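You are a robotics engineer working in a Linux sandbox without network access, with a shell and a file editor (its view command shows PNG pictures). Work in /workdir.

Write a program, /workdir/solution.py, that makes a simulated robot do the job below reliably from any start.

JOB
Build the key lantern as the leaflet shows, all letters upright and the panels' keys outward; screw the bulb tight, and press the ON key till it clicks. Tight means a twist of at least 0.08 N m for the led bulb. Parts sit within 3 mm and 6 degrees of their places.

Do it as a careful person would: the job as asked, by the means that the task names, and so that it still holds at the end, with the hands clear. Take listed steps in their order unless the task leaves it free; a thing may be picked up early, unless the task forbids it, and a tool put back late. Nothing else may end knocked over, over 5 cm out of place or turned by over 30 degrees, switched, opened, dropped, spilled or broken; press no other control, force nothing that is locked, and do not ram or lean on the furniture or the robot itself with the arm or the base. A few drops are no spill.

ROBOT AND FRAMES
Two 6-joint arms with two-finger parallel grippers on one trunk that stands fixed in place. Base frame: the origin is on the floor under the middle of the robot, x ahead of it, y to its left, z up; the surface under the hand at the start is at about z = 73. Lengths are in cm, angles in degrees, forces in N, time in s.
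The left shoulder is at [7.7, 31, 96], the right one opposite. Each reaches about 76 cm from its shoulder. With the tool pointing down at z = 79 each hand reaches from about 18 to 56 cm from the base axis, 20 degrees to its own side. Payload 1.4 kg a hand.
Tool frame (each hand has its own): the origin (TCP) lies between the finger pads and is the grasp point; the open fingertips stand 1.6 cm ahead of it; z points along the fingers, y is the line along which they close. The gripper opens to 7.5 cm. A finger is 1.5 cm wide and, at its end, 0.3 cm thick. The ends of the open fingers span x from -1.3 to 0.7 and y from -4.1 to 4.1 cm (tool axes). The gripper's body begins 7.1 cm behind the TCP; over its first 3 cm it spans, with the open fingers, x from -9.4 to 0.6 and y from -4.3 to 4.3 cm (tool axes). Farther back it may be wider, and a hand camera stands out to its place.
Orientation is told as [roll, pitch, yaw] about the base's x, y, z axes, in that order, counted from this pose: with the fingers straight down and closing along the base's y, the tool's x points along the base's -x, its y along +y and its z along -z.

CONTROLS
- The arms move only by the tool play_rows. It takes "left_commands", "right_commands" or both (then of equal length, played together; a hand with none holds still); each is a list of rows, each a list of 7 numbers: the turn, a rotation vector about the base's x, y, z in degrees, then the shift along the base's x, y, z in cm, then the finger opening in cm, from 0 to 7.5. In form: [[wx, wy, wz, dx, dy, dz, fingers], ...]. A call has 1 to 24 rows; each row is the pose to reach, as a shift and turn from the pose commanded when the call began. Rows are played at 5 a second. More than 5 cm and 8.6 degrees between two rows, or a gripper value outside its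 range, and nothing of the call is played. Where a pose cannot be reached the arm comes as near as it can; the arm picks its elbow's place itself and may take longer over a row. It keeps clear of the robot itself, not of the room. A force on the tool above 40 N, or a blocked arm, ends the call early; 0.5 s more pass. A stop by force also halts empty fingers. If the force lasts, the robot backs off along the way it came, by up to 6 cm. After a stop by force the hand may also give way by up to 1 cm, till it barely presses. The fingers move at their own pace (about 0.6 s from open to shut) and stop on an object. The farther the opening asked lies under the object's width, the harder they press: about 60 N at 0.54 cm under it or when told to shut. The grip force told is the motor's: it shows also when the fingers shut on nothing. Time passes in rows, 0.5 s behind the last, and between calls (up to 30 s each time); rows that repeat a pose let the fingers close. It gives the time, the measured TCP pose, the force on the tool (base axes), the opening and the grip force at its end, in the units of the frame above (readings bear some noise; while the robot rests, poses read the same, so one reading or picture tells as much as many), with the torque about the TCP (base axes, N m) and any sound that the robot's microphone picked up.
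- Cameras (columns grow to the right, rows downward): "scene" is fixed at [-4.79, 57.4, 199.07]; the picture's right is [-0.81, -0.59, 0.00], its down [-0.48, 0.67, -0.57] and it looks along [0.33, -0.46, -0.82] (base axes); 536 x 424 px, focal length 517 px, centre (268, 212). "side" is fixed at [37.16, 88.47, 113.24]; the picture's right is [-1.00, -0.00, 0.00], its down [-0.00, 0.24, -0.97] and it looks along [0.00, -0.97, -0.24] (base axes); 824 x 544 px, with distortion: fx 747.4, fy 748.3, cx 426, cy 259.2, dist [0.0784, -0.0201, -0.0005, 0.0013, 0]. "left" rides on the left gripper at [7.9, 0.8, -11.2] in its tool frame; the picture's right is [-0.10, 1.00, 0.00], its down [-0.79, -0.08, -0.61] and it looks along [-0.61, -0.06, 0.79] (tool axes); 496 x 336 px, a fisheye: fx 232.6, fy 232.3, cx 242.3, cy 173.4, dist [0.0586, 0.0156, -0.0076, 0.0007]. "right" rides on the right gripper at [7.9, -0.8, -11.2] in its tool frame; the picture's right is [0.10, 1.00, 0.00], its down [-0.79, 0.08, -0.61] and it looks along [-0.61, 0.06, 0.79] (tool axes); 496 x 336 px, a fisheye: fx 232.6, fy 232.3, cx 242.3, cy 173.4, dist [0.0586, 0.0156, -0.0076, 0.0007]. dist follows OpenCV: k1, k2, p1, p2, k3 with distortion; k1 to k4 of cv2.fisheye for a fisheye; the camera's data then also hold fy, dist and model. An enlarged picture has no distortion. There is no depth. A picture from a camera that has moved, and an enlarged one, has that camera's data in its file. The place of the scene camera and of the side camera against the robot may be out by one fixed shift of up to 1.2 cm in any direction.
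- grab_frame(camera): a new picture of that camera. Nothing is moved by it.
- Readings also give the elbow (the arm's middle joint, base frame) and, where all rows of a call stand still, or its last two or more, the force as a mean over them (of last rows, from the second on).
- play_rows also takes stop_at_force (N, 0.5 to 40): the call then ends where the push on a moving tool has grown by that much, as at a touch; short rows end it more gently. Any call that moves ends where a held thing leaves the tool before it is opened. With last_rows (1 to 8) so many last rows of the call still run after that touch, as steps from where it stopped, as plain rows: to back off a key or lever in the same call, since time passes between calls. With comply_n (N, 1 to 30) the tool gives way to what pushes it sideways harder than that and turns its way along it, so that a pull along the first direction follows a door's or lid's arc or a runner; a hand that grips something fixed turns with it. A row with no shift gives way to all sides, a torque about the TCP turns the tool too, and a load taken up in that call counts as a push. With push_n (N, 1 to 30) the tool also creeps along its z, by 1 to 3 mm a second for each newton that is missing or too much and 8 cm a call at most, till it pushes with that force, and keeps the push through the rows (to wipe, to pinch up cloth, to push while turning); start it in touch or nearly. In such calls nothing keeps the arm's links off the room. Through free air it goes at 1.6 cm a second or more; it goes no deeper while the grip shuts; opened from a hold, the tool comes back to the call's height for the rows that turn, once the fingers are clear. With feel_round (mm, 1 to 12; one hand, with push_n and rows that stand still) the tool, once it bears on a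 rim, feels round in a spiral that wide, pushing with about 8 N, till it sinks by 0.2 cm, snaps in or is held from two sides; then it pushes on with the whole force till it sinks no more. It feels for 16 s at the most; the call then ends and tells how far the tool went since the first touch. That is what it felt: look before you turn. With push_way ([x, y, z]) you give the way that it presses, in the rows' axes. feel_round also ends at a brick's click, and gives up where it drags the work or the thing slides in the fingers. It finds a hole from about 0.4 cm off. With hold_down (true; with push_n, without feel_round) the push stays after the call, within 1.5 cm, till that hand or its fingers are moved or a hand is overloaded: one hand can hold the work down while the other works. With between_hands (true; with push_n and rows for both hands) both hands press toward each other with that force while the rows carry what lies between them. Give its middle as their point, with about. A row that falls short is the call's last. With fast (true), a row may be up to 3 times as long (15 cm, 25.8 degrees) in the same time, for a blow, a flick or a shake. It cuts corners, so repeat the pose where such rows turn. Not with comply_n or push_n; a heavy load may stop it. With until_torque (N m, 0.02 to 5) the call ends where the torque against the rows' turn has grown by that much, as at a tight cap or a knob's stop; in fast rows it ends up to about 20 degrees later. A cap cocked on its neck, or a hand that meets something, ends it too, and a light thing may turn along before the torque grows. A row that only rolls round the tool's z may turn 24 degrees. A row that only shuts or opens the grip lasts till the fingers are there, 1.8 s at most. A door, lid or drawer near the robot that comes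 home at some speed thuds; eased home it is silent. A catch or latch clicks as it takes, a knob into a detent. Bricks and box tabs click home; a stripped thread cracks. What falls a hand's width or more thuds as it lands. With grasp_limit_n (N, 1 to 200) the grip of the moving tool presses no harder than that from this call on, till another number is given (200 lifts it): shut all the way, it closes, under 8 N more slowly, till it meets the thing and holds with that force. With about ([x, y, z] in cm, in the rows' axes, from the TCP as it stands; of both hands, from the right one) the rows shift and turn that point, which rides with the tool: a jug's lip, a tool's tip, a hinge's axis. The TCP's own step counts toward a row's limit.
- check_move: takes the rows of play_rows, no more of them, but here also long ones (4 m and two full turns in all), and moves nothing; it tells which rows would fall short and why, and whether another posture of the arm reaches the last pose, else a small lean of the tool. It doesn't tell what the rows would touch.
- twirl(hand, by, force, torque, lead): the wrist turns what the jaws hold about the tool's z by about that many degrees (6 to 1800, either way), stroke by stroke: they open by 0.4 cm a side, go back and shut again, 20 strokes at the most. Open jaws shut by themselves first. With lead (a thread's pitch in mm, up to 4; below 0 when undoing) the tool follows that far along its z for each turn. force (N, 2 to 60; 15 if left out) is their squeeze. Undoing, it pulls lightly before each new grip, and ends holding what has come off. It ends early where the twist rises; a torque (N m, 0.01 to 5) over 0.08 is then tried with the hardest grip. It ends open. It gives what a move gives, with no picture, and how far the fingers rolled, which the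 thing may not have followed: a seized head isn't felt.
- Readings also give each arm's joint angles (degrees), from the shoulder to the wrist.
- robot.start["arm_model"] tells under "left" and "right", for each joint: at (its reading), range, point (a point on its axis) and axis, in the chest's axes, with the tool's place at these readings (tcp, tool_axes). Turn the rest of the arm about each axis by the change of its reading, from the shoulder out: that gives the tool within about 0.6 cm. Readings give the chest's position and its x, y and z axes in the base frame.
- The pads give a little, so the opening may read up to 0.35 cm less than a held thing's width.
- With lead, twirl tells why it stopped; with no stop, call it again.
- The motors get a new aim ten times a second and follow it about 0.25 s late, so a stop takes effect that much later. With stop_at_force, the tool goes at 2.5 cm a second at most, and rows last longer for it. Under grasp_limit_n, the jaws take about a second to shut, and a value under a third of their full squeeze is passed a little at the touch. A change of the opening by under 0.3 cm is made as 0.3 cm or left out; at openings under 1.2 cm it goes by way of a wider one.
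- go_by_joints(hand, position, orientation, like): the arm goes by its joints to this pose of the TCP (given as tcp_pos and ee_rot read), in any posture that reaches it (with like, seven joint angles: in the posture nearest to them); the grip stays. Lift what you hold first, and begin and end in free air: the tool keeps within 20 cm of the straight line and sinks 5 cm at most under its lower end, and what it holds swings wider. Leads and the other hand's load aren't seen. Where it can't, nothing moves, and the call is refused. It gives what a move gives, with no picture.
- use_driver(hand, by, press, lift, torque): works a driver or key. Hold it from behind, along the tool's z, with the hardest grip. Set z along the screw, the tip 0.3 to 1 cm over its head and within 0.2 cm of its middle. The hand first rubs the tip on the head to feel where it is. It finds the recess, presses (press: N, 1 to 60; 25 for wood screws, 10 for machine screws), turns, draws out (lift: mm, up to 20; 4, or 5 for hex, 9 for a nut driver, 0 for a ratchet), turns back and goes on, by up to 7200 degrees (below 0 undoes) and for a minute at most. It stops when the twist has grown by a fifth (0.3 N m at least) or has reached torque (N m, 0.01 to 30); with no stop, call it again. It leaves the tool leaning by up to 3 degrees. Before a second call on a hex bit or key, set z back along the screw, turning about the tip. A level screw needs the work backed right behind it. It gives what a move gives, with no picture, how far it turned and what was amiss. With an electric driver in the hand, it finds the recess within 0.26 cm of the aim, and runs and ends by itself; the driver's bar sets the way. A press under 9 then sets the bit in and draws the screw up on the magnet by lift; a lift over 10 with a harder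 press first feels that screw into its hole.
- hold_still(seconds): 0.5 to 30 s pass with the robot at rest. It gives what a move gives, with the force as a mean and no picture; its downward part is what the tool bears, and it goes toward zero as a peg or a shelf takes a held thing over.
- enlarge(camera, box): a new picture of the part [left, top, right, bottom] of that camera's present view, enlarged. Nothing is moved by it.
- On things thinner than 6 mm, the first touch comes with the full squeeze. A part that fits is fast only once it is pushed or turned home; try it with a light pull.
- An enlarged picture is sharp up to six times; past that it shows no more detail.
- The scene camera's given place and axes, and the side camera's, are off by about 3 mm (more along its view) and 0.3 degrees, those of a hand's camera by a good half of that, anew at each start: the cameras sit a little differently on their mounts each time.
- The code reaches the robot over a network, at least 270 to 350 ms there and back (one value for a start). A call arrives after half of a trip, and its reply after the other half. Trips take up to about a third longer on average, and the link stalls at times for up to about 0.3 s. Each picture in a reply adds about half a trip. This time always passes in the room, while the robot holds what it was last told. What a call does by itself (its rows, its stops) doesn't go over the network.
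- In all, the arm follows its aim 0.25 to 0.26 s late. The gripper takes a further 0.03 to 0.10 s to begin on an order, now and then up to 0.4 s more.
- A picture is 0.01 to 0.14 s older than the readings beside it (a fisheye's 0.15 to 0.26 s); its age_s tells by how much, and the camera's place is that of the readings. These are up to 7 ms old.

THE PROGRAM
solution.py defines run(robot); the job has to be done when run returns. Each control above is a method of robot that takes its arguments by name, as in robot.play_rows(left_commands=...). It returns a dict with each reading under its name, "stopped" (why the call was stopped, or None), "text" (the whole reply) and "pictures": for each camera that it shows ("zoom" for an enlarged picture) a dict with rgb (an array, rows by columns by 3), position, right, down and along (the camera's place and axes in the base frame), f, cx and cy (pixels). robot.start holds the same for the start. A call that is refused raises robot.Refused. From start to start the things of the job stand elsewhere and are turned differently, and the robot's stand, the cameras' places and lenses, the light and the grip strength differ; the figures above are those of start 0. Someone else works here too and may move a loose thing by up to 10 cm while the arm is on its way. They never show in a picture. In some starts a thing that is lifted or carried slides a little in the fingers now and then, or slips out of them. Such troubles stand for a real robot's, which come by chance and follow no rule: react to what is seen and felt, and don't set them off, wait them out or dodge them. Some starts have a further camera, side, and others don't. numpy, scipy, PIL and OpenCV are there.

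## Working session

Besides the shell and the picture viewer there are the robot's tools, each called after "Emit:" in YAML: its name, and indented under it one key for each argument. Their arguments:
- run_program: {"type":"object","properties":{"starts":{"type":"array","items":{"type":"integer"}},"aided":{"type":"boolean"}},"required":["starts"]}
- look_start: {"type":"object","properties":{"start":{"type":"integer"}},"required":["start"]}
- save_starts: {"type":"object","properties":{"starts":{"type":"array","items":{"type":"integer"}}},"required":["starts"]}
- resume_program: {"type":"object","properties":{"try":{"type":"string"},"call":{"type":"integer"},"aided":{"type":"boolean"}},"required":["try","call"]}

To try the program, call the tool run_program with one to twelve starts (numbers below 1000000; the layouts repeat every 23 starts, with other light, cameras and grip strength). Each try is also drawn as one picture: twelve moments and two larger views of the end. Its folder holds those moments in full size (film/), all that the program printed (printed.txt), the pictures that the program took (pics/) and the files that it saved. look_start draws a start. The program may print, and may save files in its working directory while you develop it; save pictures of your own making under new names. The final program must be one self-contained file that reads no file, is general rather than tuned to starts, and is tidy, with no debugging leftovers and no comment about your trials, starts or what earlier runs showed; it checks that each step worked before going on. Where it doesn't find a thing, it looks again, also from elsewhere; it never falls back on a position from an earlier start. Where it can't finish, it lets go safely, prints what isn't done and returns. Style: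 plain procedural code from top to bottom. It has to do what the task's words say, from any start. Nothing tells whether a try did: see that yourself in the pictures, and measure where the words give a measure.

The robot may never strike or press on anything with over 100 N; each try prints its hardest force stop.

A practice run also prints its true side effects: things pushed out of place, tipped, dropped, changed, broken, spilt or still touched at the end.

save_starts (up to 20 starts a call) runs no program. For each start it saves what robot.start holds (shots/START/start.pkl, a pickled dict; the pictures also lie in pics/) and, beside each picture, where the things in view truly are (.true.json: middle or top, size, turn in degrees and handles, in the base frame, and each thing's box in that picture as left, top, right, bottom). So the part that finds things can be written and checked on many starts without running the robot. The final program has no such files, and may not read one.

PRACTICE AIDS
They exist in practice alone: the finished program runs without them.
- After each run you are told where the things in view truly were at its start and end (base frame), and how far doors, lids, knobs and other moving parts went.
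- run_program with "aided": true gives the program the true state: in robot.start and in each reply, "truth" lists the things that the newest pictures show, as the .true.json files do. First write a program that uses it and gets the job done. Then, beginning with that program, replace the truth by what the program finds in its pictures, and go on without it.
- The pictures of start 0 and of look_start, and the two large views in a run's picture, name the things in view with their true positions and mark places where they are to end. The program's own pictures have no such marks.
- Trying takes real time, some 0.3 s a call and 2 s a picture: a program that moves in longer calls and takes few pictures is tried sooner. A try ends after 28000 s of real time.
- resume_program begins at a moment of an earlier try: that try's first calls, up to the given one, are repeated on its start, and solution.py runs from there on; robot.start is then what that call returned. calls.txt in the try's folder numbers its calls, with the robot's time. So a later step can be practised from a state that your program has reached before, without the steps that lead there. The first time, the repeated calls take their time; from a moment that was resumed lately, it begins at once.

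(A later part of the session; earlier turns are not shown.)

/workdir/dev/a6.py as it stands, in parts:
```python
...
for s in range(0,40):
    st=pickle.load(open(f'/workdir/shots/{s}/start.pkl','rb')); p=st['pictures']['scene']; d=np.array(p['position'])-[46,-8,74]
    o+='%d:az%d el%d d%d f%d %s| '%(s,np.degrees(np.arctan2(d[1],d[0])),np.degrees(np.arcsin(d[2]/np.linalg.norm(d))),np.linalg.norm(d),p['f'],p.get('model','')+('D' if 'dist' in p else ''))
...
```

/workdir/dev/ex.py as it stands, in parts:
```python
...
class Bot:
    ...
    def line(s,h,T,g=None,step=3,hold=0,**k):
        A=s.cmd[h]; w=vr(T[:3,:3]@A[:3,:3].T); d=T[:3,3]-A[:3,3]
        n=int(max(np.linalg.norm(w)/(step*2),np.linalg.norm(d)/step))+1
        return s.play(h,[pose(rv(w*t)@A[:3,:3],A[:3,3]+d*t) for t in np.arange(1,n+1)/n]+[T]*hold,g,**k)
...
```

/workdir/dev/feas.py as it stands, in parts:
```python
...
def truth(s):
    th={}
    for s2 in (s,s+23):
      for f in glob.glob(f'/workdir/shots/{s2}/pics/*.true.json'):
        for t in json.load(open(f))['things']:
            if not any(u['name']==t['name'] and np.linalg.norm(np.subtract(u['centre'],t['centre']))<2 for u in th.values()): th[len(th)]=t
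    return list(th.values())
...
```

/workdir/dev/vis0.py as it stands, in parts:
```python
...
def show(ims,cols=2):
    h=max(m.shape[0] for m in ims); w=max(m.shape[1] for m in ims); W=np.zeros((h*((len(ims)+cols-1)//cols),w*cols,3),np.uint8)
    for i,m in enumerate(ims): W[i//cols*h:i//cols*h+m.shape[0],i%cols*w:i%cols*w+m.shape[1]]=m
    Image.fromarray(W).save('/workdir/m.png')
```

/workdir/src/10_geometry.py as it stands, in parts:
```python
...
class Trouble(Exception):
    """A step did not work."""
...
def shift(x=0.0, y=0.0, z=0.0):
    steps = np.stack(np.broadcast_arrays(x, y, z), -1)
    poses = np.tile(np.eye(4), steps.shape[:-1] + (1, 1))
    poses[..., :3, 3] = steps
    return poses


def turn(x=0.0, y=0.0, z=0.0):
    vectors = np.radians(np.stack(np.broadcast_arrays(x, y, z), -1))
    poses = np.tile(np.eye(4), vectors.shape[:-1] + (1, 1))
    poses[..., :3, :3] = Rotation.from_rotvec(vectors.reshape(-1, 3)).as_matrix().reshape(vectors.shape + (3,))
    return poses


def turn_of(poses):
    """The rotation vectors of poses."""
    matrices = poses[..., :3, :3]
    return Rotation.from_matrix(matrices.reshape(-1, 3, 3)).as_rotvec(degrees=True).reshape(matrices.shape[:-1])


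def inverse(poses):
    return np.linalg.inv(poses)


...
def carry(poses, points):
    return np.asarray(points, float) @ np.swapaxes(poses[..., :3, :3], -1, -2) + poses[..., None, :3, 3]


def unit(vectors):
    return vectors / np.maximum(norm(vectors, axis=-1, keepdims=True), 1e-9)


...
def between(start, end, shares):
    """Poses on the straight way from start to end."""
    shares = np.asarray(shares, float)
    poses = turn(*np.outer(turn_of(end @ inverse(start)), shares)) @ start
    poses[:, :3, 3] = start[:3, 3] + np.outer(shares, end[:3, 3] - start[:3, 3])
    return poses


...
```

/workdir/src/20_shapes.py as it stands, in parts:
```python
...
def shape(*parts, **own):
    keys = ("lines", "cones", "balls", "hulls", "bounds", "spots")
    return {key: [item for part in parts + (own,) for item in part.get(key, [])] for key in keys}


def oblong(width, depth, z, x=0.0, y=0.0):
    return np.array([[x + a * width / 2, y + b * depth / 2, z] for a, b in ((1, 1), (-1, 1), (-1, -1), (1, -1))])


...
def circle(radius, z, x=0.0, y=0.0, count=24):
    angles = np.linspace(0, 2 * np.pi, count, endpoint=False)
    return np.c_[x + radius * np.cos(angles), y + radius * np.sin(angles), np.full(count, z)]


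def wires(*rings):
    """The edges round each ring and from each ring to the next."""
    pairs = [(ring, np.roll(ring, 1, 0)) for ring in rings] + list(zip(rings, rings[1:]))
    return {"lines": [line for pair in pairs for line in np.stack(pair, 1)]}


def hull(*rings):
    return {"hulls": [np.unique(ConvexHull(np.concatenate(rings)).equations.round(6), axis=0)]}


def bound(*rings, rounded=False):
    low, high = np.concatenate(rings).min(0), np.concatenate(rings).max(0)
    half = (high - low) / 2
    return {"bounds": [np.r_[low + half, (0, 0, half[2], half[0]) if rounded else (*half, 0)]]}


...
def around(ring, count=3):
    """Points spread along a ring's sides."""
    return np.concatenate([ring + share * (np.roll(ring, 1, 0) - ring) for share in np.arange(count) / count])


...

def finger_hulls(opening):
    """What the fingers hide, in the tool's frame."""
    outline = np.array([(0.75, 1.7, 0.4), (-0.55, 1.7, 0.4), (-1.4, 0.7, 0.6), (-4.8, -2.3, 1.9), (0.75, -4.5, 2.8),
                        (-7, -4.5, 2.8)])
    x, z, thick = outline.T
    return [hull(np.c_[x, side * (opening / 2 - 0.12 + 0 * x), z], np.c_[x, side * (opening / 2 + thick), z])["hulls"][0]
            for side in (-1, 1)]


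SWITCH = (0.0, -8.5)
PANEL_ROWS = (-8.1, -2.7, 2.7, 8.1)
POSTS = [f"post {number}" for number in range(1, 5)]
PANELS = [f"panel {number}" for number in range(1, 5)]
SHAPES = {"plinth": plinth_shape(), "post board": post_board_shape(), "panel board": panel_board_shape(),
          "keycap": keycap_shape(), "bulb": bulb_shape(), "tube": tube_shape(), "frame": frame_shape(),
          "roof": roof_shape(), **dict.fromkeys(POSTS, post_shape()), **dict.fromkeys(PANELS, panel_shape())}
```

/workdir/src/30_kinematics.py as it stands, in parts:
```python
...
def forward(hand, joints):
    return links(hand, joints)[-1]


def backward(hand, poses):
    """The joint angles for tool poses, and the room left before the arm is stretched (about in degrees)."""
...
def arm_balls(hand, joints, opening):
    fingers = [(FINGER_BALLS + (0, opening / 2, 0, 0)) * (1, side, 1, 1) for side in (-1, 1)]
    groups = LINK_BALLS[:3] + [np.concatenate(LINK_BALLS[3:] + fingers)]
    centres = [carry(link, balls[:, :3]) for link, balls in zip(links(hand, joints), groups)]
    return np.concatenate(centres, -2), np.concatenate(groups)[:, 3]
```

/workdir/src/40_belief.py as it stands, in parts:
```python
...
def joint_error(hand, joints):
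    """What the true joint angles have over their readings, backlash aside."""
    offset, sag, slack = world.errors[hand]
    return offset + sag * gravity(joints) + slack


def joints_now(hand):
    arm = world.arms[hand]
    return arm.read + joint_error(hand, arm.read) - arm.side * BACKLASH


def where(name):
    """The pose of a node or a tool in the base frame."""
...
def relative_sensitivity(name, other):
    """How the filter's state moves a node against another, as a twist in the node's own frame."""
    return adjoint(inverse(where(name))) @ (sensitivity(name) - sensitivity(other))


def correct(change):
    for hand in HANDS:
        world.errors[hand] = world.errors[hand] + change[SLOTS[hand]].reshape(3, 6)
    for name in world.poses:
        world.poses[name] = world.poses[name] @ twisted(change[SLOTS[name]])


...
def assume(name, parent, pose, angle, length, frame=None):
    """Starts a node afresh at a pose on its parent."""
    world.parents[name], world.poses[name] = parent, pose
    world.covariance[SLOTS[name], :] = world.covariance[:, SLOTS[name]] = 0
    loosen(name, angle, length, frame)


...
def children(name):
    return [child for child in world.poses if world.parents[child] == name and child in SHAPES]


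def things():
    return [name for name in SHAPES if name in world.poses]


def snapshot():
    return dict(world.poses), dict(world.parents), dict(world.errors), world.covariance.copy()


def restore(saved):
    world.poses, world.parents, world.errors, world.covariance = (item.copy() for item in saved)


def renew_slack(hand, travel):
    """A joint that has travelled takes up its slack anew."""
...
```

```bash
cd /workdir/src && cat > 50_motion.py <<'E'

# ---------------------------------------------------------------- keeping clear

ROOM = [(shift(), (60, 0, TABLE - 10, 45, 100, 10, 0)), (shift(), (-2, 0, 45, 15, 45, 46, 0))]


def load_of(hand):
    """The things that move with a hand."""
    held = children(hand)
    return held + [child for name in held for child in children(name)]


def obstacles(hand, skip=()):
    """All that an arm must not hit, as frames and bounds: the room, the things and the other arm."""
    items = ROOM + world.notes.get("leaflet", [])
    for name in things():
        if name not in skip and name not in load_of(hand):
            items += [(where(name), bounds) for bounds in SHAPES[name]["bounds"]]
    other = HANDS[hand == "left"]
    centres, radii = arm_balls(other, joints_now(other), world.arms[other].width)
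    items += [(shift(), (*centre, 0, 0, radius + 3, radius + 3)) for centre, radius in zip(centres, radii) if radius > 1.3]
    frames, bounds = (np.array(column, float) for column in zip(*items))
    return inverse(frames @ shift(*bounds[:, :3].T)), bounds[:, 3:]


def gaps(points, frame, size):
    """How far points lie outside one bound."""
    over = np.abs(points @ frame[:3, :3].T + frame[:3, 3]) - size[:3]
    x, y, z = np.moveaxis(over, -1, 0)
    flat = np.hypot(np.maximum(x, 0), np.maximum(y, 0)) + np.minimum(np.maximum(x, y), 0) - size[3]
    return np.hypot(np.maximum(flat, 0), np.maximum(z, 0)) + np.minimum(np.maximum(flat, z), 0)


def clearance(centres, radii, scene, enough=4.0):
    """The least gap between balls (last axis but one) and a scene, up to a gap that is enough."""
    least = np.full(centres.shape[:-1], enough)
    reach = np.broadcast_to(radii, least.shape)
    for frame, size in zip(*scene):
        middle, extent = -frame[:3, 3] @ frame[:3, :3], size[:3] + (size[3], size[3], 0)
        near = (np.abs(centres - middle) < extent @ np.abs(frame[:3, :3]) + enough + radii[:, None]).all(-1)
        if near.any():
            least[near] = np.minimum(least[near], gaps(centres[near], frame, size) - reach[near])
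    return least.min(-1)


def skin(name):
    """Points on a thing's bounds, in its own frame."""
    points = []
    for x, y, z, a, b, c, radius in SHAPES[name]["bounds"]:
        for level in np.linspace(z - c, z + c, 2 + int(c)):
            points.append(circle(radius, level, x, y, 8) if radius else around(oblong(2 * a, 2 * b, level, x, y), 1 + int(max(a, b))))
    return np.concatenate(points)


def room_for(hand, joints, scene, opening, load=None):
    """The clearance of an arm in each posture, with a load given as points in the tool's frame."""
    centres, radii = arm_balls(hand, joints, opening)
    if load is not None:
        centres = np.concatenate([centres, carry(forward(hand, joints), load)], -2)
        radii = np.r_[radii, np.zeros(len(load))]
    return clearance(centres, radii, scene)


def reach(hand, poses):
    """The true joint angles for tool poses, and their margin to the arm's limits."""
    joints, stretch = backward(hand, poses)
    read = joints - world.errors[hand][0]
    return joints, np.minimum(np.minimum(read - LOWEST, HIGHEST - read).min(-1), stretch)


# ---------------------------------------------------------------- moving the arms

FRICTION = np.array([0.38, 1.2, 0.85, 0.85, 0.72, 0.75])


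def read_pose(reply, hand):
    axes = Rotation.from_euler("xyz", reply[f"{hand}_ee_rot"], degrees=True).as_matrix()
    pose = shift(*reply[f"{hand}_tcp_pos"])
    pose[:3, :3] = axes
    return pose @ DOWN


def read_joints(reply, hand):
    return (backward(hand, read_pose(reply, hand))[0] + np.delete(reply[f"{hand}_joint angles"], 2)) / 2


def take_readings(reply):
    for hand, arm in world.arms.items():
        joints = read_joints(reply, hand)
        renew_slack(hand, np.maximum(np.abs(joints - arm.read) - 0.1, 0))
        arm.read, arm.width = joints, reply[f"{hand}_gripper_width"]
    world.notes["reply"] = reply
    return reply["stopped"]


def take_charge(hand):
    """Makes the commanded pose known again, by commanding the pose that the arm is in."""
    arm = world.arms[hand]
    arm.aim = np.clip(arm.read, LOWEST + 1, HIGHEST - 1)
    pose = forward(hand, arm.aim)
    angles = Rotation.from_matrix((pose @ DOWN)[:3, :3]).as_euler("xyz", degrees=True)
    try:
        take_readings(world.robot.go_by_joints(hand=hand, position=pose[:3, 3].tolist(), orientation=angles.tolist()))
    except world.robot.Refused:
        pass


def play(hand, aims, opening=None, **options):
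    """Commands joint angles, one set a row. Returns why the arm stopped early, if it did."""
    arm = world.arms[hand]
    arm.opening = arm.opening if opening is None else float(np.clip(opening, 0, 7.5))
    path = [arm.aim]
    for aim in np.clip(aims, LOWEST + 0.5, HIGHEST - 0.5):
        a, b = forward(hand, [path[-1], aim])
        parts = 1 + int(max(norm(b[:3, 3] - a[:3, 3]) / 4.8, norm(turn_of(b @ inverse(a))) / 8.3))
        path += list(np.linspace(path[-1], aim, parts + 1)[1:])
    for first in range(1, len(path), 24):
        start, poses = forward(hand, arm.aim), forward(hand, path[first:first + 24])
        rows = np.c_[turn_of(poses @ inverse(start)), poses[:, :3, 3] - start[:3, 3], np.full(len(poses), arm.opening)]
        stopped = take_readings(world.robot.play_rows(**{f"{hand}_commands": rows.tolist()}, **options))
        arm.aim = path[first:first + 24][-1]
        if stopped:
            take_charge(hand)
            return stopped
    return None


def aims_for(hand, path):
    """The commands that take the true joints along a path: ahead of it by each moving joint's friction."""
    arm = world.arms[hand]
    path = np.asarray(path, float)
    aims, push, last = [], np.zeros(6), joints_now(hand)
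    for joints in path:
        moving = np.abs(joints - last) > 0.12
        push, last = np.where(moving, np.sign(joints - last), push), np.where(moving, joints, last)
        arm.side = np.where(push == 0, arm.side, push)
        lag = np.where(push > 0, arm.lag[0], np.where(push < 0, arm.lag[1], arm.lag.mean(0)))
        aims.append(joints - joint_error(hand, joints) + arm.side * BACKLASH + lag)
    return np.array(aims)


def drive(hand, path, opening=None, learn=False):
    """Moves along a path of true joint angles in free air. Slow moves teach the joints' friction."""
    arm = world.arms[hand]
    before = arm.read
    stopped = play(hand, aims_for(hand, path), opening)
    if stopped:
        raise Trouble(f"the {hand} arm was stopped: {stopped}")
    for joint in np.flatnonzero(learn & (np.abs(arm.read - before) > 0.7)):
        way = int(arm.side[joint] < 0)
        lag = np.clip(arm.side[joint] * (arm.aim - arm.read)[joint], 0.3 * FRICTION[joint], 2 * FRICTION[joint])
        arm.lag[way, joint] += 0.3 * (arm.side[joint] * lag - arm.lag[way, joint])


def spaced(hand, corners, length, angle):
    """Postures along a way through corner postures, with steps no longer than given."""
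    path = []
    for start, end in zip(corners, corners[1:]):
        poses = forward(hand, np.linspace(start, end, 7))
        far = norm(np.diff(poses[:, :3, 3], axis=0), axis=1).max() / length
        turned = norm(turn_of(poses[1:] @ inverse(poses[:-1])), axis=1).max() / angle
        path += list(np.linspace(start, end, 2 + int(6 * max(far, turned)))[1:])
    return np.array(path)


def raised(hand, joints, count=120):
    """A posture, and random postures above and behind it."""
    pose, heading = forward(hand, joints), turn(z=(1 if hand == "right" else -1) * joints[0])
    up, back, pitch = (random.uniform(0, 1, (count, 3)) * random.uniform(0, 1, (count, 1)) * (24, 16, 40)).T
    poses = shift(*pose[:3, 3]) @ heading @ shift(-back, 0, up) @ turn(y=-pitch) @ inverse(heading) @ shift(*-pose[:3, 3]) @ pose
    found, margin = reach(hand, poses)
    return np.r_[[joints], found[margin > 2]]


def travel(hand, goal, opening=None):
    """Takes an arm and its load to a posture by a way that keeps clear of everything."""
    arm, start, scene = world.arms[hand], joints_now(hand), obstacles(hand)
    load = [carry(inverse(where(hand)) @ where(name), skin(name)) for name in load_of(hand)]
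    load = np.concatenate(load) if load else None
    width = arm.width if opening is None else max(arm.width, opening)
    firsts, lasts = raised(hand, start), raised(hand, goal)
    ways = [(start, start, goal, goal)]
    ways += [(start, firsts[random.integers(len(firsts))], lasts[random.integers(len(lasts))], goal) for _ in range(250)]
    ways.sort(key=lambda way: np.abs(np.diff(way, axis=0) * (1, 1, 1, 0.7, 0.7, 0.5)).max(1).sum())
    ends = room_for(hand, np.array([start, goal]), scene, width, load)
    best = (-np.inf, None)
    for way in ways[:20] + ways[20::4]:
        way = [corner for corner, before in zip(way, (None,) + way) if before is None or (corner != before).any()]
        path = spaced(hand, way, 1.5, 5)
        steps = np.arange(1, len(path) + 1)
        wanted = np.minimum(np.minimum(ends[0] + 0.3 * steps - 0.4, ends[1] + 0.3 * steps[::-1] - 0.4), 3)
        spare = (room_for(hand, path, scene, width, load) - wanted).min()
        best = max(best, (spare, way), key=lambda item: item[0])
        if spare >= 0:
            break
    if best[0] < -2:
        raise Trouble(f"no clear way for the {hand} arm")
    legs = [spaced(hand, leg, 4.2, 7.3) for leg in zip(best[1], best[1][1:])]
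    drive(hand, np.concatenate([np.r_[leg, leg[-1:]] for leg in legs]), opening)


def straight(hand, pose, step=1.0, opening=None):
    """Moves the tool to a pose in a straight line."""
    now = where(hand)
    count = 2 + int(max(norm(pose[:3, 3] - now[:3, 3]) / step, norm(turn_of(pose @ inverse(now))) / (3 * step)))
    shares = np.arange(1, count + 1) / count
    path, margin = reach(hand, between(now, pose, 1 - (1 - shares) ** 1.4))
    if margin.min() < 0:
        raise Trouble(f"the {hand} arm cannot reach")
    drive(hand, path, opening, learn=step <= 1)


def settle(hand, pose, tolerance=0.2):
    """Goes straight to a pose, and on until the readings agree."""
    for _ in range(3):
        straight(hand, pose)
        if norm(where(hand)[:3, 3] - pose[:3, 3]) < tolerance:
            break


def fingers(hand, opening, force=200):
    """Moves the fingers alone, with the arm relaxed. Returns their opening."""
    arm = world.arms[hand]
    play(hand, [arm.read + arm.lag.mean(0)] * 4, opening, grasp_limit_n=force)
    return arm.width


def camera_pose(picture):
    pose = shift(*picture["position"])
    pose[:3, :3] = Rotation.from_matrix(np.array([picture[key] for key in ("right", "down", "along")]).T).as_matrix()
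    return pose


def wake_up(robot):
    world.robot, world.covariance = robot, np.zeros((SIZE, SIZE))
    for hand in HANDS:
        joints, lens = read_joints(robot.start, hand), robot.start["pictures"][hand]
        mount = inverse(forward(hand, joints)) @ camera_pose(lens)
        world.arms[hand] = SimpleNamespace(read=joints, aim=joints, side=np.zeros(6), lag=np.array([FRICTION, -FRICTION]),
                                           opening=7.5, width=7.5, mount=mount, lens=lens)
        world.errors[hand] = np.zeros((3, 6))
        spread = np.r_[1.0, 1.2, 1.5, 2.2, 2.2, 2.2, np.full(6, 1.0), SLACK]
        world.covariance[SLOTS[hand], SLOTS[hand]] = np.diag(spread ** 2)
        assume(CAMERAS[hand], hand, mount, 0.25, 0.16)
    for hand in HANDS:
        take_charge(hand)

E
cat > 60_vision.py <<'E'

# ---------------------------------------------------------------- matching edges

def project(lens, points):
    """Pixels for points in the camera's frame."""
    flat = points[..., :2] / np.maximum(points[..., 2:], 0.1)
    if lens.get("model") == "fisheye":
        radius = norm(points[..., :2], axis=-1, keepdims=True) + 1e-9
        angle = np.arctan2(radius, points[..., 2:])
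        flat = points[..., :2] / radius * angle * np.polyval([*lens["dist"][::-1], 1], angle ** 2)
    return flat * (lens["f"], lens.get("fy", lens["f"])) + (lens["cx"], lens["cy"])


def photograph(hand, target=None, radius=None):
    """A picture from a hand's camera: all of its view, or a ball round a target enlarged."""
    arm = world.arms[hand]
    if target is None:
        picture = world.robot.grab_frame(camera=hand)["pictures"][hand]
    else:
        point, size = carry(inverse(where(CAMERAS[hand])), [target])[0], np.array(arm.lens["rgb"].shape[1::-1])
        half = np.clip(arm.lens["f"] * np.arctan(radius / norm(point)), 42, 130)
        middle = np.clip(project(arm.lens, point), half, size - half)
        picture = world.robot.enlarge(camera=hand, box=np.r_[middle - half, middle + half].tolist())["pictures"]["zoom"]
    seen = backward(hand, camera_pose(picture) @ inverse(arm.mount))[0]
    arm.read = np.where(np.abs(seen - arm.read) < 0.15, (seen + arm.read) / 2, seen)
    image = cv2.GaussianBlur(8 * np.sqrt(picture["rgb"].astype(np.float32) + 4), (0, 0), 1.0)
    return {**picture, "hand": hand, "image": image, "maps": {}}


def outlines(form, eye):
    """The sharp edges of a shape, with the outlines that its round parts show to an eye."""
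    lines = list(form["lines"])
    for x, y, r0, z0, r1, z1 in form["cones"]:
        away = eye[:2] - (x, y)
        cosine = (r0 + (r1 - r0) / (z1 - z0) * (eye[2] - z0)) / max(norm(away), 1e-6)
        for side in (-1, 1) * bool(abs(cosine) < 1):
            angle = np.arctan2(away[1], away[0]) + side * np.arccos(cosine)
            lines.append([(x + r * np.cos(angle), y + r * np.sin(angle), z) for r, z in ((r0, z0), (r1, z1))])
    for radius in form["balls"]:
        share = (radius / norm(eye)) ** 2
        axes = np.linalg.svd(eye[None])[2]
        lines += wires(share * eye + circle(radius * np.sqrt(1 - share), 0) @ axes[[1, 2, 0]])["lines"]
    return np.array(lines)


def hidden(points, eye, hulls):
    """Which points lie behind or in any of some convex hulls."""
    planes, starts = np.concatenate(hulls), np.cumsum([0] + [len(planes) for planes in hulls[:-1]])
    height = planes[:, :3] @ points.T + planes[:, 3:] + 0.03
    slope = planes[:, :3] @ (eye - points).T
    share = -height / np.where(np.abs(slope) < 1e-9, 1e-9, slope)
    enters = np.maximum.reduceat(np.where(slope < 0, share, 0), starts)
    leaves = np.minimum.reduceat(np.where(slope >= 0, share, 1), starts)
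    return (np.maximum(enters, 0) < np.minimum(leaves, 1)).any(0)


def in_sight(hand, points):
    """Which points in the base frame are hidden from a hand's camera by no thing and no finger."""
    eye, clear = where(CAMERAS[hand])[:3, 3], np.ones(len(points), bool)
    blockers = [(where(hand), finger_hulls(world.arms[hand].width), 8)]
    blockers += [(where(name), SHAPES[name]["hulls"], 20 if "board" in name else 13) for name in things()]
    for pose, hulls, size in blockers:
        back = inverse(pose)
        near = clear & (norm(np.cross(unit(points - eye), pose[:3, 3] - eye), axis=1) < size)
        if near.any():
            clear[near] = ~hidden(carry(back, points[near]), carry(back, [eye])[0], hulls)
    return clear


def in_camera(view, name):
    return inverse(where(CAMERAS[view["hand"]])) @ where(name)


def edge_samples(view, name):
    """Points along the visible edges of a thing: their places, directions and the length each stands for."""
    pose = in_camera(view, name)
    lines = outlines(SHAPES[name], inverse(pose)[:3, 3])
    ends = project(view, carry(pose, lines.reshape(-1, 3))).reshape(-1, 2, 2)
    pixels = norm(ends[:, 1] - ends[:, 0], axis=1)
    counts = np.clip(np.ceil(pixels / 8), 1, 150).astype(int) * (pixels > 2)
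    index = np.repeat(np.arange(len(lines)), counts)
    shares = (np.arange(len(index)) - np.repeat(np.cumsum(counts) - counts, counts) + 0.5) / counts[index]
    spans = (lines[:, 1] - lines[:, 0])[index]
    points = lines[index, 0] + shares[:, None] * spans
    seen = carry(pose, points)
    at = project(view, seen)
    keep = (seen[:, 2] > 3) & (at > 4).all(1) & (at < np.array(view["rgb"].shape[1::-1]) - 4).all(1)
    keep[keep] = in_sight(view["hand"], carry(where(name), points[keep]))
    return points[keep], unit(spans[keep]), (norm(spans, axis=1) / counts[index])[keep]


def imaged(view, pose, points, directions):
    """Where edge points show, their edges' normals, and how the pixels move with the thing's twist."""
    seen = carry(pose, points)
    at = project(view, seen)
    slopes = np.stack([project(view, seen + 0.001 * axis) - at for axis in pose[:3, :3].T], -1) / 0.001
    along = unit(np.einsum("nij,nj->ni", slopes, directions))
    return at, along[:, ::-1] * (1, -1), np.concatenate([np.cross(points[:, None], slopes), slopes], -1)


def nearest_edges(view, at, normals, span):
    """How far along each normal the likeliest edge lies, and how sure it is."""
    steps, profile = np.arange(-span - 2, span + 3), 0
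    for side in (-1.5, 0, 1.5):
        grid = ((at + side * normals[:, ::-1] * (1, -1))[:, None] + steps[:, None] * normals[:, None] - 0.5).astype(np.float32)
        profile = profile + cv2.remap(view["image"], grid, None, cv2.INTER_LINEAR, borderMode=cv2.BORDER_REPLICATE) / 3
    slope = norm(profile[:, 2:] - profile[:, :-2], axis=2) / 2
    before, here, after = slope[:, :-2], slope[:, 1:-1], slope[:, 2:]
    merit = ((here > before) & (here >= after)) * np.minimum(here, 4) * np.exp(-2 * (steps[2:-2] / span) ** 2)
    best = np.arange(len(at)), merit.argmax(1)
    a, b, c = before[best], here[best], after[best]
    offset = steps[2:-2][best[1]] + np.clip((a - c) / np.minimum(2 * (a - 2 * b + c), -1e-6), -0.5, 0.5)
    return offset, np.clip((b - 0.8) / 1.7, 0, 1) * (merit[best] > 0)


def edge_maps(view, radius):
    """For eight directions, how much of an edge of that direction lies within a radius of each pixel."""
    maps = view["maps"]
    if 0 not in maps:
        x, y = (cv2.Sobel(view["image"], cv2.CV_32F, *order) / 8 for order in ((1, 0), (0, 1)))
        xx, xy, yy = (cv2.GaussianBlur((a * b).sum(2), (0, 0), 1.0) for a, b in ((x, x), (x, y), (y, y)))
        maps[0] = []
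        for angle in np.arange(8) * np.pi / 8:
            across = np.maximum(np.cos(angle) ** 2 * xx + np.sin(2 * angle) * xy + np.sin(angle) ** 2 * yy, 0)
            strength = np.sqrt(across) - 1.3 * np.sqrt(np.maximum(xx + yy - across, 0))
            maps[0].append(np.clip((strength - 0.6) / 2.5, 0, 1).astype(np.float32))
    if radius not in maps:
        box = np.ones((radius + 1, radius + 1), np.uint8)
        maps[radius] = np.array([cv2.blur(cv2.dilate(item, box), box.shape) for item in maps[0]])
    return maps[radius]


def hunt(view, at, normals, motion, covariance):
    """Searches the poses that a covariance allows, from coarse to fine, for the twist that fits edges best."""
    root = np.linalg.cholesky(covariance + 1e-10 * np.eye(6))
    some = random.permutation(len(at))[:300]
    at, moves = at[some], motion[some].reshape(-1, 6) @ root
    _, gains, axes = np.linalg.svd(moves / np.sqrt(len(at)), full_matrices=False)
    if gains[0] < 1.2:
        return np.zeros(6)
    bins = np.round(np.arctan2(normals[some, 1], normals[some, 0]) * 8 / np.pi).astype(int) % 8
    moves, (height, width) = (axes @ moves.T).astype(np.float32), view["image"].shape[:2]
    radius = next((r for r in (2, 4, 8, 16) if np.prod(np.maximum(3 * gains / r, 1)) < 2000), 32)
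    elite, spread = np.zeros((1, 6)), np.full(6, 1.3)
    for radius in [r for r in (32, 16, 8, 4, 2) if r <= radius] + [2]:
        count = 3000 if len(elite) == 1 else 1200
        trials = np.r_[elite, elite[random.integers(len(elite), size=count)] + random.normal(size=(count, 6)) * spread]
        x, y = np.moveaxis((at.astype(np.float32) + (trials.astype(np.float32) @ moves).reshape(len(trials), -1, 2)).astype(np.int32), -1, 0)
        fit = edge_maps(view, radius).ravel()[(bins * height + np.clip(y, 0, height - 1)) * width + np.clip(x, 0, width - 1)]
        elite = trials[np.argsort(0.003 * (trials ** 2).sum(1) - fit.mean(1))[:16]]
        spread = np.minimum(0.45 * radius / gains, 0.6)
    return root @ axes.T @ elite[0]


def match(view, names):
    """Fits things that move together to a picture and updates the filter. Returns the share of edges found."""
    camera, prior = CAMERAS[view["hand"]], world.covariance
    samples = {name: edge_samples(view, name) for name in names}
    if sum(len(points) for points, _, _ in samples.values()) < 15:
        return 0.0
    leader = relative_sensitivity(names[0], camera)
    doubt = leader @ prior @ leader.T
    moves = [(carry(link, points), directions @ link[:3, :3].T) for name, (points, directions, _) in samples.items()
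             for link in [inverse(where(names[0])) @ where(name)]]
    twist = hunt(view, *imaged(view, in_camera(view, names[0]), *map(np.concatenate, zip(*moves))), doubt)
    moved = prior @ leader.T @ np.linalg.solve(doubt + 1e-10 * np.eye(6), twist)
    correct(moved)
    for step, span in enumerate((7, 5, 4, 3, 3)):
        if step in (0, 2):
            samples = {name: edge_samples(view, name) for name in names}
        rows, information, pull, found = [], [], [], []
        for name, (points, directions, lengths) in samples.items():
            if len(points):
                at, normals, motion = imaged(view, in_camera(view, name), points, directions)
                slopes = np.einsum("ni,nij->nj", normals, motion)
                offset, sure = nearest_edges(view, at, normals, span)
                noise = 0.35 ** 2 + 0.018 ** 2 * (slopes[:, 3:] ** 2).sum(1)
                weights = sure * lengths / 1.5 / noise / (1 + offset ** 2 / (noise + (span / 4) ** 2))
                floor = np.eye(6) + (slopes.T * weights @ slopes) * np.r_[np.full(3, 0.001), np.full(3, 0.01)] ** 2
                information.append(np.linalg.solve(floor, slopes.T * weights @ slopes))
                pull.append(np.linalg.solve(floor, slopes.T @ (weights * offset)))
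                rows.append(relative_sensitivity(name, camera))
                found.append(sure * np.exp(-offset ** 2 / (2 * noise + 1.5)))
        if not rows:
            return 0.0
        weighted = np.concatenate([item @ row for item, row in zip(information, rows)])
        gain = prior @ np.concatenate(rows).T
        gain = gain @ np.linalg.inv(np.eye(len(weighted)) + weighted @ gain)
        change = gain @ (np.concatenate(pull) + weighted @ moved) - moved
        correct(change)
        moved = moved + change
    posterior = prior - gain @ weighted @ prior
    world.covariance = (posterior + posterior.T) / 2
    return float(np.concatenate(found).mean())


def confirm(view, names, least=0.4):
    """Matches things and keeps the result only if enough of their edges are there."""
    saved = snapshot()
    quality = match(view, names)
    if quality < least:
        restore(saved)
    return quality >= least

E
cd ../dev && cat > lib.py <<'E'
"""Loads the program's parts into this module, with drawing helpers for development."""
import glob as _glob, os, sys, time, pickle, json
from PIL import Image
for _f in sorted(_glob.glob(os.environ.get('SRC','/workdir/src')+'/*.py')): exec(compile(open(_f).read(),_f,'exec'),globals())
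np.set_printoptions(precision=2,suppress=True,linewidth=220)
def overlay(view,names=None,k=1.5):
    im=cv2.resize(view['rgb'],None,fx=k,fy=k,interpolation=cv2.INTER_CUBIC)
    for n in names or things():
        P,D,_=edge_samples(view,n)
        if not len(P): continue
        at,no,_=imaged(view,in_camera(view,n),P,D); off,sure=nearest_edges(view,at,no,3)
        for u,nn,o,s in zip(at,no,off,sure):
            t=nn[::-1]*(1,-1)*1.5
            cv2.line(im,tuple(int(v) for v in ((u-t)*k-.5)*16),tuple(int(v) for v in ((u+t)*k-.5)*16),(0,255,0) if s>.4 and abs(o)<1.5 else (0,80,255),1,cv2.LINE_AA,4)
    return im
def sheet(ims,cols=3,path='/workdir/m.png',labels=None):
    h=max(m.shape[0] for m in ims); w=max(m.shape[1] for m in ims); W=np.zeros((h*((len(ims)+cols-1)//cols),w*min(cols,len(ims)),3),np.uint8)
    for i,m in enumerate(ims):
        W[i//cols*h:i//cols*h+m.shape[0],i%cols*w:i%cols*w+m.shape[1]]=m
        if labels: cv2.putText(W,str(labels[i]),(i%cols*w+3,i//cols*h+14),0,.5,(0,255,255),1,cv2.LINE_AA)
    Image.fromarray(W).save(path)
def remake(v):
    return {**v,'image':cv2.GaussianBlur(8*np.sqrt(v['rgb'].astype(np.float32)+4),(0,0),1.0),'maps':{}}
def slim(v): return {k:x for k,x in v.items() if k not in('image','maps','colours')}
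def state():
    import copy
    arms={h:{k:(v if k!='lens' else {**v,'rgb':np.broadcast_to(np.uint8(0),v['rgb'].shape[:2]+(0,))}) for k,v in vars(a).items()} for h,a in world.arms.items()}
    return copy.deepcopy((snapshot(),arms,world.placed,{k:v for k,v in world.notes.items() if k!='reply'}))
def set_state(s):
    import copy
    s=copy.deepcopy(s); restore(s[0]); world.arms={h:SimpleNamespace(**a) for h,a in s[1].items()}; world.placed=s[2]; world.notes=s[3]
TRUE={'plinth':'plinth','post board':'post board','panel board':'panel board','keycap':'keycap','bulb':'bulb','tube':'tube','frame':'frame','roof':'roof'}
def layout_truth(s):
    th=[]
    for s2 in (s%23,s%23+23):
        for f in _glob.glob(f'/workdir/shots/{s2}/pics/*.true.json'):
            for t in json.load(open(f))['things']:
                if not any(u['name']==t['name'] and norm(np.subtract(u['centre'],t['centre']))<2 for u in th): th.append(t)
    return th
MID={'plinth':(0,-1.6,-.5),'post board':(0,0,.6),'panel board':(0,0,1.0),'keycap':(0,0,.68),'frame':(0,0,.6),'roof':(0,0,.85),'tube':(0,0,0),'bulb':(0,0,-1.1),'post':(0,0,5.15),'panel':(0,-.5,5.5)}
def mid(n): return carry(where(n),[MID.get(n) or MID[n.split()[0]]])[0]
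def true_pose(n,t): return shift(*t['centre'])@turn(z=t['yaw'])@shift(*-np.array(MID.get(n) or MID[n.split()[0]]))
E
cat > ../solution.py <<'E'
import sys,os; sys.path.insert(0,'/workdir/dev')
from lib import *
def run(robot):
    wake_up(robot); log=[]
    print({k:v for k,v in robot.start['truth'][0].items()})
    def go(h,r,az,pitch,z,spin=0,lean=0):
        T=shift(6,30,z)@turn(z=az)@shift(r)@turn(y=-pitch)@turn(x=lean)@turn(z=spin)@DOWN; T=MIRROR[h]@T@MIRROR[h]
        q,m=reach(h,T); assert m>2,(r,az,m); travel(h,q)
    for h,other in(('right','left'),('left','right')):
        go(other,24,35,10,101)
        for v in ((20,5,10,102),(36,15,10,101),(36,-35,10,101)):
            go(h,*v); w=photograph(h); log.append((slim(w),state(),robot.hold_still(seconds=.5).get('truth')))
    pickle.dump(log,open('log.pkl','wb'))
E
```

```text
(no output)
```

Emit:
run_program:
  starts: [1]
  aided: true

```text
start 1: the program ran to its end; ended at 33 s after 22 calls; force stops 0; side effects: none; picture: runs/016_start1/film.png
truly, at the start (base frame, cm): lantern plinth middle [47.7, -7.4, 75.7], turned -85.0 degrees; frosted tube middle [54.3, 3.5, 77.1], turned 62.0 degrees; corner post middle [60.9, -29.1, 81.1], turned 96.0 degrees; corner post middle [61.4, -34.6, 81.1], turned 6.0 degrees; corner post middle [62.0, -40.2, 81.1], turned 96.0 degrees; corner post middle [62.6, -45.8, 81.1], turned -174.0 degrees; cream key panel middle [43.1, 26.1, 79.4], turned -88.0 degrees; red key panel middle [48.5, 26.3, 79.4], turned -88.0 degrees; cream key panel middle [59.2, 26.7, 79.4], turned -88.0 degrees; red key panel middle [53.9, 26.5, 79.4], turned -88.0 degrees; top frame middle [51.3, -26.9, 74.5], turned 11.0 degrees; lantern roof middle [41.8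, -52.5, 75.4], turned 42.0 degrees; led bulb middle [34.4, 35.2, 74.4], turned -140.0 degrees; red keycap middle [36.8, -31.7, 73.7], turned 35.0 degrees; panel board middle [52.0, 21.4, 74.9], turned -88.0 degrees; post board middle [53.0, -38.3, 74.5], turned -84.0 degrees
truly, at the end (base frame, cm): lantern plinth middle [47.7, -7.4, 75.7], turned -85.0 degrees; frosted tube middle [54.3, 3.5, 77.1], turned 62.0 degrees; corner post middle [60.9, -29.1, 81.1], turned 96.0 degrees; corner post middle [61.4, -34.6, 81.1], turned 6.0 degrees; corner post middle [62.0, -40.2, 81.1], turned 96.0 degrees; corner post middle [62.6, -45.8, 81.1], turned -174.0 degrees; cream key panel middle [43.1, 26.1, 79.4], turned -88.0 degrees; red key panel middle [48.5, 26.3, 79.4], turned -88.0 degrees; cream key panel middle [59.2, 26.7, 79.4], turned -88.0 degrees; red key panel middle [53.9, 26.5, 79.4], turned -88.0 degrees; top frame middle [51.3, -26.9, 74.5], turned 11.0 degrees; lantern roof middle [41.8, -52.5, 75.4], turned 42.0 degrees; led bulb middle [34.4, 35.2, 74.4], turned -140.0 degrees; red keycap middle [36.8, -31.7, 73.7], turned 35.0 degrees; panel board middle [52.0, 21.4, 74.9], turned -88.0 degrees; post board middle [53.0, -38.3, 74.5], turned -84.0 degrees
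{'name': 'lantern plinth', 'centre': [47.7, -7.4, 75.7], 'size': [14.0, 17.2, 5.4], 'yaw': -85.0, 'tilt': 0, 'foot_top_z': [73.0, 78.4]}
```

```bash
cd /workdir
cd dev && python - <<'E'
from lib import *
L=pickle.load(open('/workdir/runs/016_start1/log.pkl','rb'))
sheet([v['rgb'] for v,s,t in L]); print(open('/workdir/runs/016_start1/calls.txt').read()[:900])
E
```

```text
1 0.9 s go_by_joints
2 2.0 s go_by_joints
3 4.6 s play_rows
4 6.5 s play_rows
5 6.8 s grab_frame
6 8.4 s hold_still
7 10.4 s play_rows
8 10.8 s grab_frame
9 12.3 s hold_still
10 15.2 s play_rows
11 15.5 s grab_frame
12 17.0 s hold_still
13 20.2 s play_rows
14 22.3 s play_rows
15 22.6 s grab_frame
16 24.1 s hold_still
17 26.2 s play_rows
18 26.5 s grab_frame
19 28.0 s hold_still
20 30.7 s play_rows
21 31.0 s grab_frame
22 32.5 s hold_still
```

View /workdir/m.png

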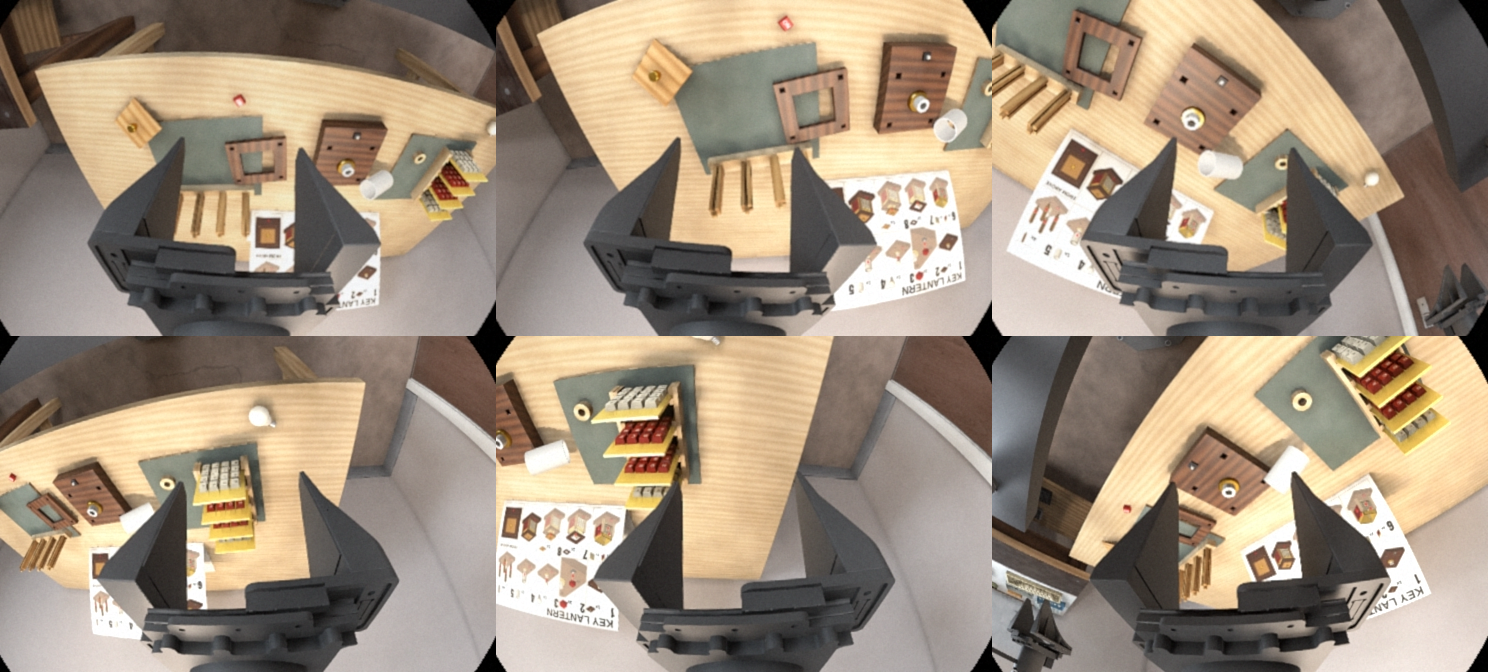

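```bash
cd /workdir/src && python - <<'E'
s=open('20_shapes.py').read()
a=s.index('def finger_hulls'); b=s.index('SWITCH = ')
s=s[:a]+'''def hand_hulls(opening):
    """What the fingers and the palm hide, in the tool's frame."""
    x, z, thick = np.transpose([(0.75, 1.7, 0.4), (-0.55, 1.7, 0.4), (-1.4, 0.7, 0.6), (-4.8, -2.3, 1.9),
                                (0.75, -4.5, 2.8), (-7, -4.5, 2.8)])
    inner = np.full(len(x), opening / 2 - 0.12)
    sides = [hull(np.c_[x, side * inner, z], np.c_[x, side * (opening / 2 + thick), z]) for side in (-1, 1)]
    return shape(*sides, hull(*[oblong(10.4, max(opening + 5.8, 8.8), z, -4.4) for z in (-3.9, -14)]))["hulls"]


'''+s[b:]
open('20_shapes.py','w').write(s)
s=open('60_vision.py').read()
s=s.replace("finger_hulls(world.arms[hand].width), 8)","hand_hulls(world.arms[hand].width), 20)")
s=s.replace('''def in_sight(hand, points):
    """Which points in the base frame are hidden from a hand's camera by no thing and no finger."""
    eye, clear = where(CAMERAS[hand])[:3, 3], np.ones(len(points), bool)
    blockers = [(where(hand), hand_hulls(world.arms[hand].width), 20)]
    blockers += [(where(name), SHAPES[name]["hulls"], 20 if "board" in name else 13) for name in things()]
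''','''def in_sight(hand, points, tool=None, skip=()):
    """Which points are hidden from a hand's camera by no thing and not by the hand, were the tool at a pose."""
    tool = where(hand) if tool is None else tool
    eye, clear = (tool @ world.poses[CAMERAS[hand]])[:3, 3], np.ones(len(points), bool)
    blockers = [(tool, hand_hulls(world.arms[hand].width), 20)]
    blockers += [(tool @ inverse(where(hand)) @ where(name) if name in load_of(hand) else where(name),
                  SHAPES[name]["hulls"], 20 if "board" in name else 13) for name in things() if name not in skip]
''')
s+='''
def go_and_view(hand, target, distance, towards=(0, 0, 1), points=None, skip=(), scatter=0.45):
    """Takes a hand's camera to where it sees a target, or most of some points, from about a direction."""
    count, towards, now = 5000, unit(np.array(towards, float)), joints_now(hand)
    out = unit(towards + random.normal(size=(count, 3)) * scatter)
    aside = unit(np.cross(out, random.normal(size=(count, 3))))
    rays = shift(*(target + out * distance * random.uniform(0.9, 1.2, (count, 1))).T)
    rays[:, :3, :3] = np.stack([np.cross(out, aside), aside, -out], -1)
    tools = rays @ turn(y=random.uniform(12, 19, count)) @ turn(x=random.uniform(-12, 12, count))
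    tools = tools @ shift(*-world.poses[CAMERAS[hand]][:3, 3])
    joints, margin = reach(hand, tools)
    costs = np.degrees(np.arccos(out @ towards)) + 0.25 * np.abs(joints - now).max(1)
    order = np.flatnonzero(margin > 5)
    order = order[np.argsort(costs[order])[:150]]
    order = order[room_for(hand, joints[order], obstacles(hand), 7.5) > 3][:25] if len(order) else order
    if not len(order):
        raise Trouble(f"the {hand} camera finds no place to look from")
    points = np.array([target]) if points is None else points
    best = min(order, key=lambda index: costs[index] - 80 * in_sight(hand, points, tools[index], skip).mean())
    travel(hand, joints[best])

'''
open('60_vision.py','w').write(s)
E
cat > ../solution.py <<'E'
import sys,os; sys.path.insert(0,'/workdir/dev')
from lib import *
def run(robot):
    wake_up(robot); log=[]; s=int(os.getcwd().split('start')[-1]); th=layout_truth(s)
    g=lambda n:[t for t in th if TRUE[n] in t['name']]
    for n in TRUE:
        if g(n) and g(n)[0]['tilt']<1: assume(n,None,true_pose(n,g(n)[0]),(.1,.1,.4) if n!='tube' else .3,(.05,.05,.03))
    for i,(n,a) in enumerate(zip(POSTS,(180,90,180,270))): assume(n,'post board',shift(-8.4+5.6*i,8.73,2.05)@turn(z=a),.5,.08)
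    for n,y in zip(PANELS,PANEL_ROWS): assume(n,'panel board',shift(-5,y)@turn(x=2),.6,.1)
    def go(h,r,az,pitch,z,spin=0,lean=0):
        T=shift(6,30,z)@turn(z=az)@shift(r)@turn(y=-pitch)@turn(x=lean)@turn(z=spin)@DOWN; T=MIRROR[h]@T@MIRROR[h]
        q,m=reach(h,T); assert m>0,(r,az,m); travel(h,q)
    def shot(h,n,c,rad,names):
        v=photograph(h,c,rad); t=time.time(); a=snapshot(); q=match(v,names) if names else 0
        if q<.35: restore(a)
        print(h,n,'q %.2f'%q,'%.2fs'%(time.time()-t),world.errors[h][0]); log.append((n,slim(v),state(),c))
    for h,other in(('right','left'),('left','right')):
        go(other,24,35,12,100)
        for d in ((-.3,0,1),(-.6,.6,1),(-.6,-.6,1)):
            go_and_view(h,mid('plinth'),30,d); shot(h,'plinth',mid('plinth'),14,['plinth'])
        for v in ((24,-5,4,98),(40,-25,10,98),(40,15,10,98)):
            go(h,*v); log.append(('wide',slim(photograph(h)),state(),None))
        for n,rad,dist in ({'right':[('post board',17,36),('frame',10,27),('roof',7.5,25),('keycap',3,22)],'left':[('panel board',17,36),('tube',7,26),('bulb',6,24)]}[h]):
            c=np.array(g(n)[0]['centre']); go_and_view(h,c,dist,(-.3,0,1),skip=[n])
            shot(h,n,c,rad,[n]+children(n) if n in world.poses else [])
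        for n in ([POSTS[1]] if h=='right' else [PANELS[0]]):
            go_and_view(h,mid(n),24,(-1,.4,.9),skip=[n]); shot(h,n,mid(n),7.5,[n])
    pickle.dump(log,open('log.pkl','wb'))
E
```

```text
(no output)
```

Emit:
run_program:
  starts: [0]

```text
start 0: the program ran to its end; ended at 85 s after 47 calls; force stops 0; side effects: none; picture: runs/017_start0/film.png
truly, at the start (base frame, cm): lantern plinth middle [46.4, -10.2, 75.7], turned -80.0 degrees; frosted tube middle [57.2, 3.9, 77.9], turned 136.0 degrees; corner post middle [61.0, -36.8, 81.1], turned 82.0 degrees; corner post middle [60.2, -42.3, 81.1], turned -8.0 degrees; corner post middle [59.4, -47.9, 81.1], turned 82.0 degrees; corner post middle [58.6, -53.4, 81.1], turned 172.0 degrees; cream key panel middle [40.1, 20.3, 79.4], turned -92.0 degrees; red key panel middle [45.5, 20.1, 79.4], turned -92.0 degrees; cream key panel middle [56.3, 19.7, 79.4], turned -92.0 degrees; red key panel middle [50.9, 19.9, 79.4], turned -92.0 degrees; top frame middle [44.1, -36.0, 74.5], turned 111.0 degrees; lantern roof middle [43.6, -55.0, 75.5], turned -84.0 degrees; led bulb middle [40.6, 3.5, 75.2], turned -79.0 degrees; red keycap middle [60.5, -33.1, 74.6], turned 11.0 degrees; post board middle [51.2, -43.9, 74.5], turned -98.0 degrees; panel board middle [48.7, 15.0, 74.9], turned -92.0 degrees
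truly, at the end (base frame, cm): lantern plinth middle [46.4, -10.2, 75.7], turned -80.0 degrees; frosted tube middle [57.2, 3.9, 77.9], turned 136.0 degrees; corner post middle [61.0, -36.8, 81.1], turned 82.0 degrees; corner post middle [60.2, -42.3, 81.1], turned -8.0 degrees; corner post middle [59.4, -47.9, 81.1], turned 82.0 degrees; corner post middle [58.6, -53.4, 81.1], turned 172.0 degrees; cream key panel middle [40.1, 20.3, 79.4], turned -92.0 degrees; red key panel middle [45.5, 20.1, 79.4], turned -92.0 degrees; cream key panel middle [56.3, 19.7, 79.4], turned -92.0 degrees; red key panel middle [50.9, 19.9, 79.4], turned -92.0 degrees; top frame middle [44.1, -36.0, 74.5], turned 111.0 degrees; lantern roof middle [43.6, -55.0, 75.5], turned -84.0 degrees; led bulb middle [40.6, 3.5, 75.2], turned -79.0 degrees; red keycap middle [60.5, -33.1, 74.6], turned 11.0 degrees; panel board middle [48.7, 15.0, 74.9], turned -92.0 degrees; post board middle [51.2, -43.9, 74.5], turned -98.0 degrees
right plinth q 0.72 0.11s [-0.66  1.44 -3.04  4.03  0.26 -1.83]
right plinth q 0.75 0.10s [-0.95  1.41 -0.95  3.    0.08 -1.7 ]
right plinth q 0.81 0.09s [-0.54  1.64 -1.32  3.73  0.09 -1.64]
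right post board q 0.74 0.15s [-0.34  1.42 -0.95  3.77 -0.04 -1.49]
right frame q 0.71 0.10s [-0.27  1.41 -1.25  3.8  -0.05 -1.49]
right roof q 0.16 0.08s [-0.27  1.41 -1.25  3.8  -0.05 -1.49]
right keycap q 0.35 0.08s [-0.42  1.78 -1.42  3.68  0.05 -1.59]
right post 2 q 0.90 0.12s [-0.4   1.95 -1.5   3.6   0.02 -1.47]
left plinth q 0.68 0.12s [-0.32  0.27 -0.01  0.93 -0.09 -0.48]
left plinth q 0.76 0.09s [-0.41  0.45 -0.91  1.48 -0.03 -0.42]
left plinth q 0.78 0.09s [-0.32  0.23 -0.77  1.43  0.04 -0.37]
left panel board q 0.66 0.19s [-0.33  0.08 -0.74  1.29 -0.31 -0.35]
left tube q 0.86 0.06s [-0.36  0.26 -0.5   1.25 -0.32 -0.36]
left bulb q 0.00 0.00s [-0.36  0.26 -0.5   1.25 -0.32 -0.36]
left panel 1 q 0.69 0.10s [-0.4   1.   -0.42  1.2  -0.43 -0.34]
```

```bash
cd /workdir/dev && cat > v.py <<'E'
from lib import *
L=pickle.load(open(f'/workdir/runs/{sys.argv[1]}/log.pkl','rb')); ims=[];lab=[]
for i in map(int,sys.argv[4:]) if len(sys.argv)>4 else range(len(L)):
    n,v,s=L[i][:3]; set_state(s); ims.append(overlay(remake(v),k=float(sys.argv[3]))); lab.append(f'{i} {n}')
sheet(ims,int(sys.argv[2]),labels=lab)
E
python v.py 017_start0 3 1.3 1 6 7 8 9 10 17 19 20
```

```text
(no output)
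```

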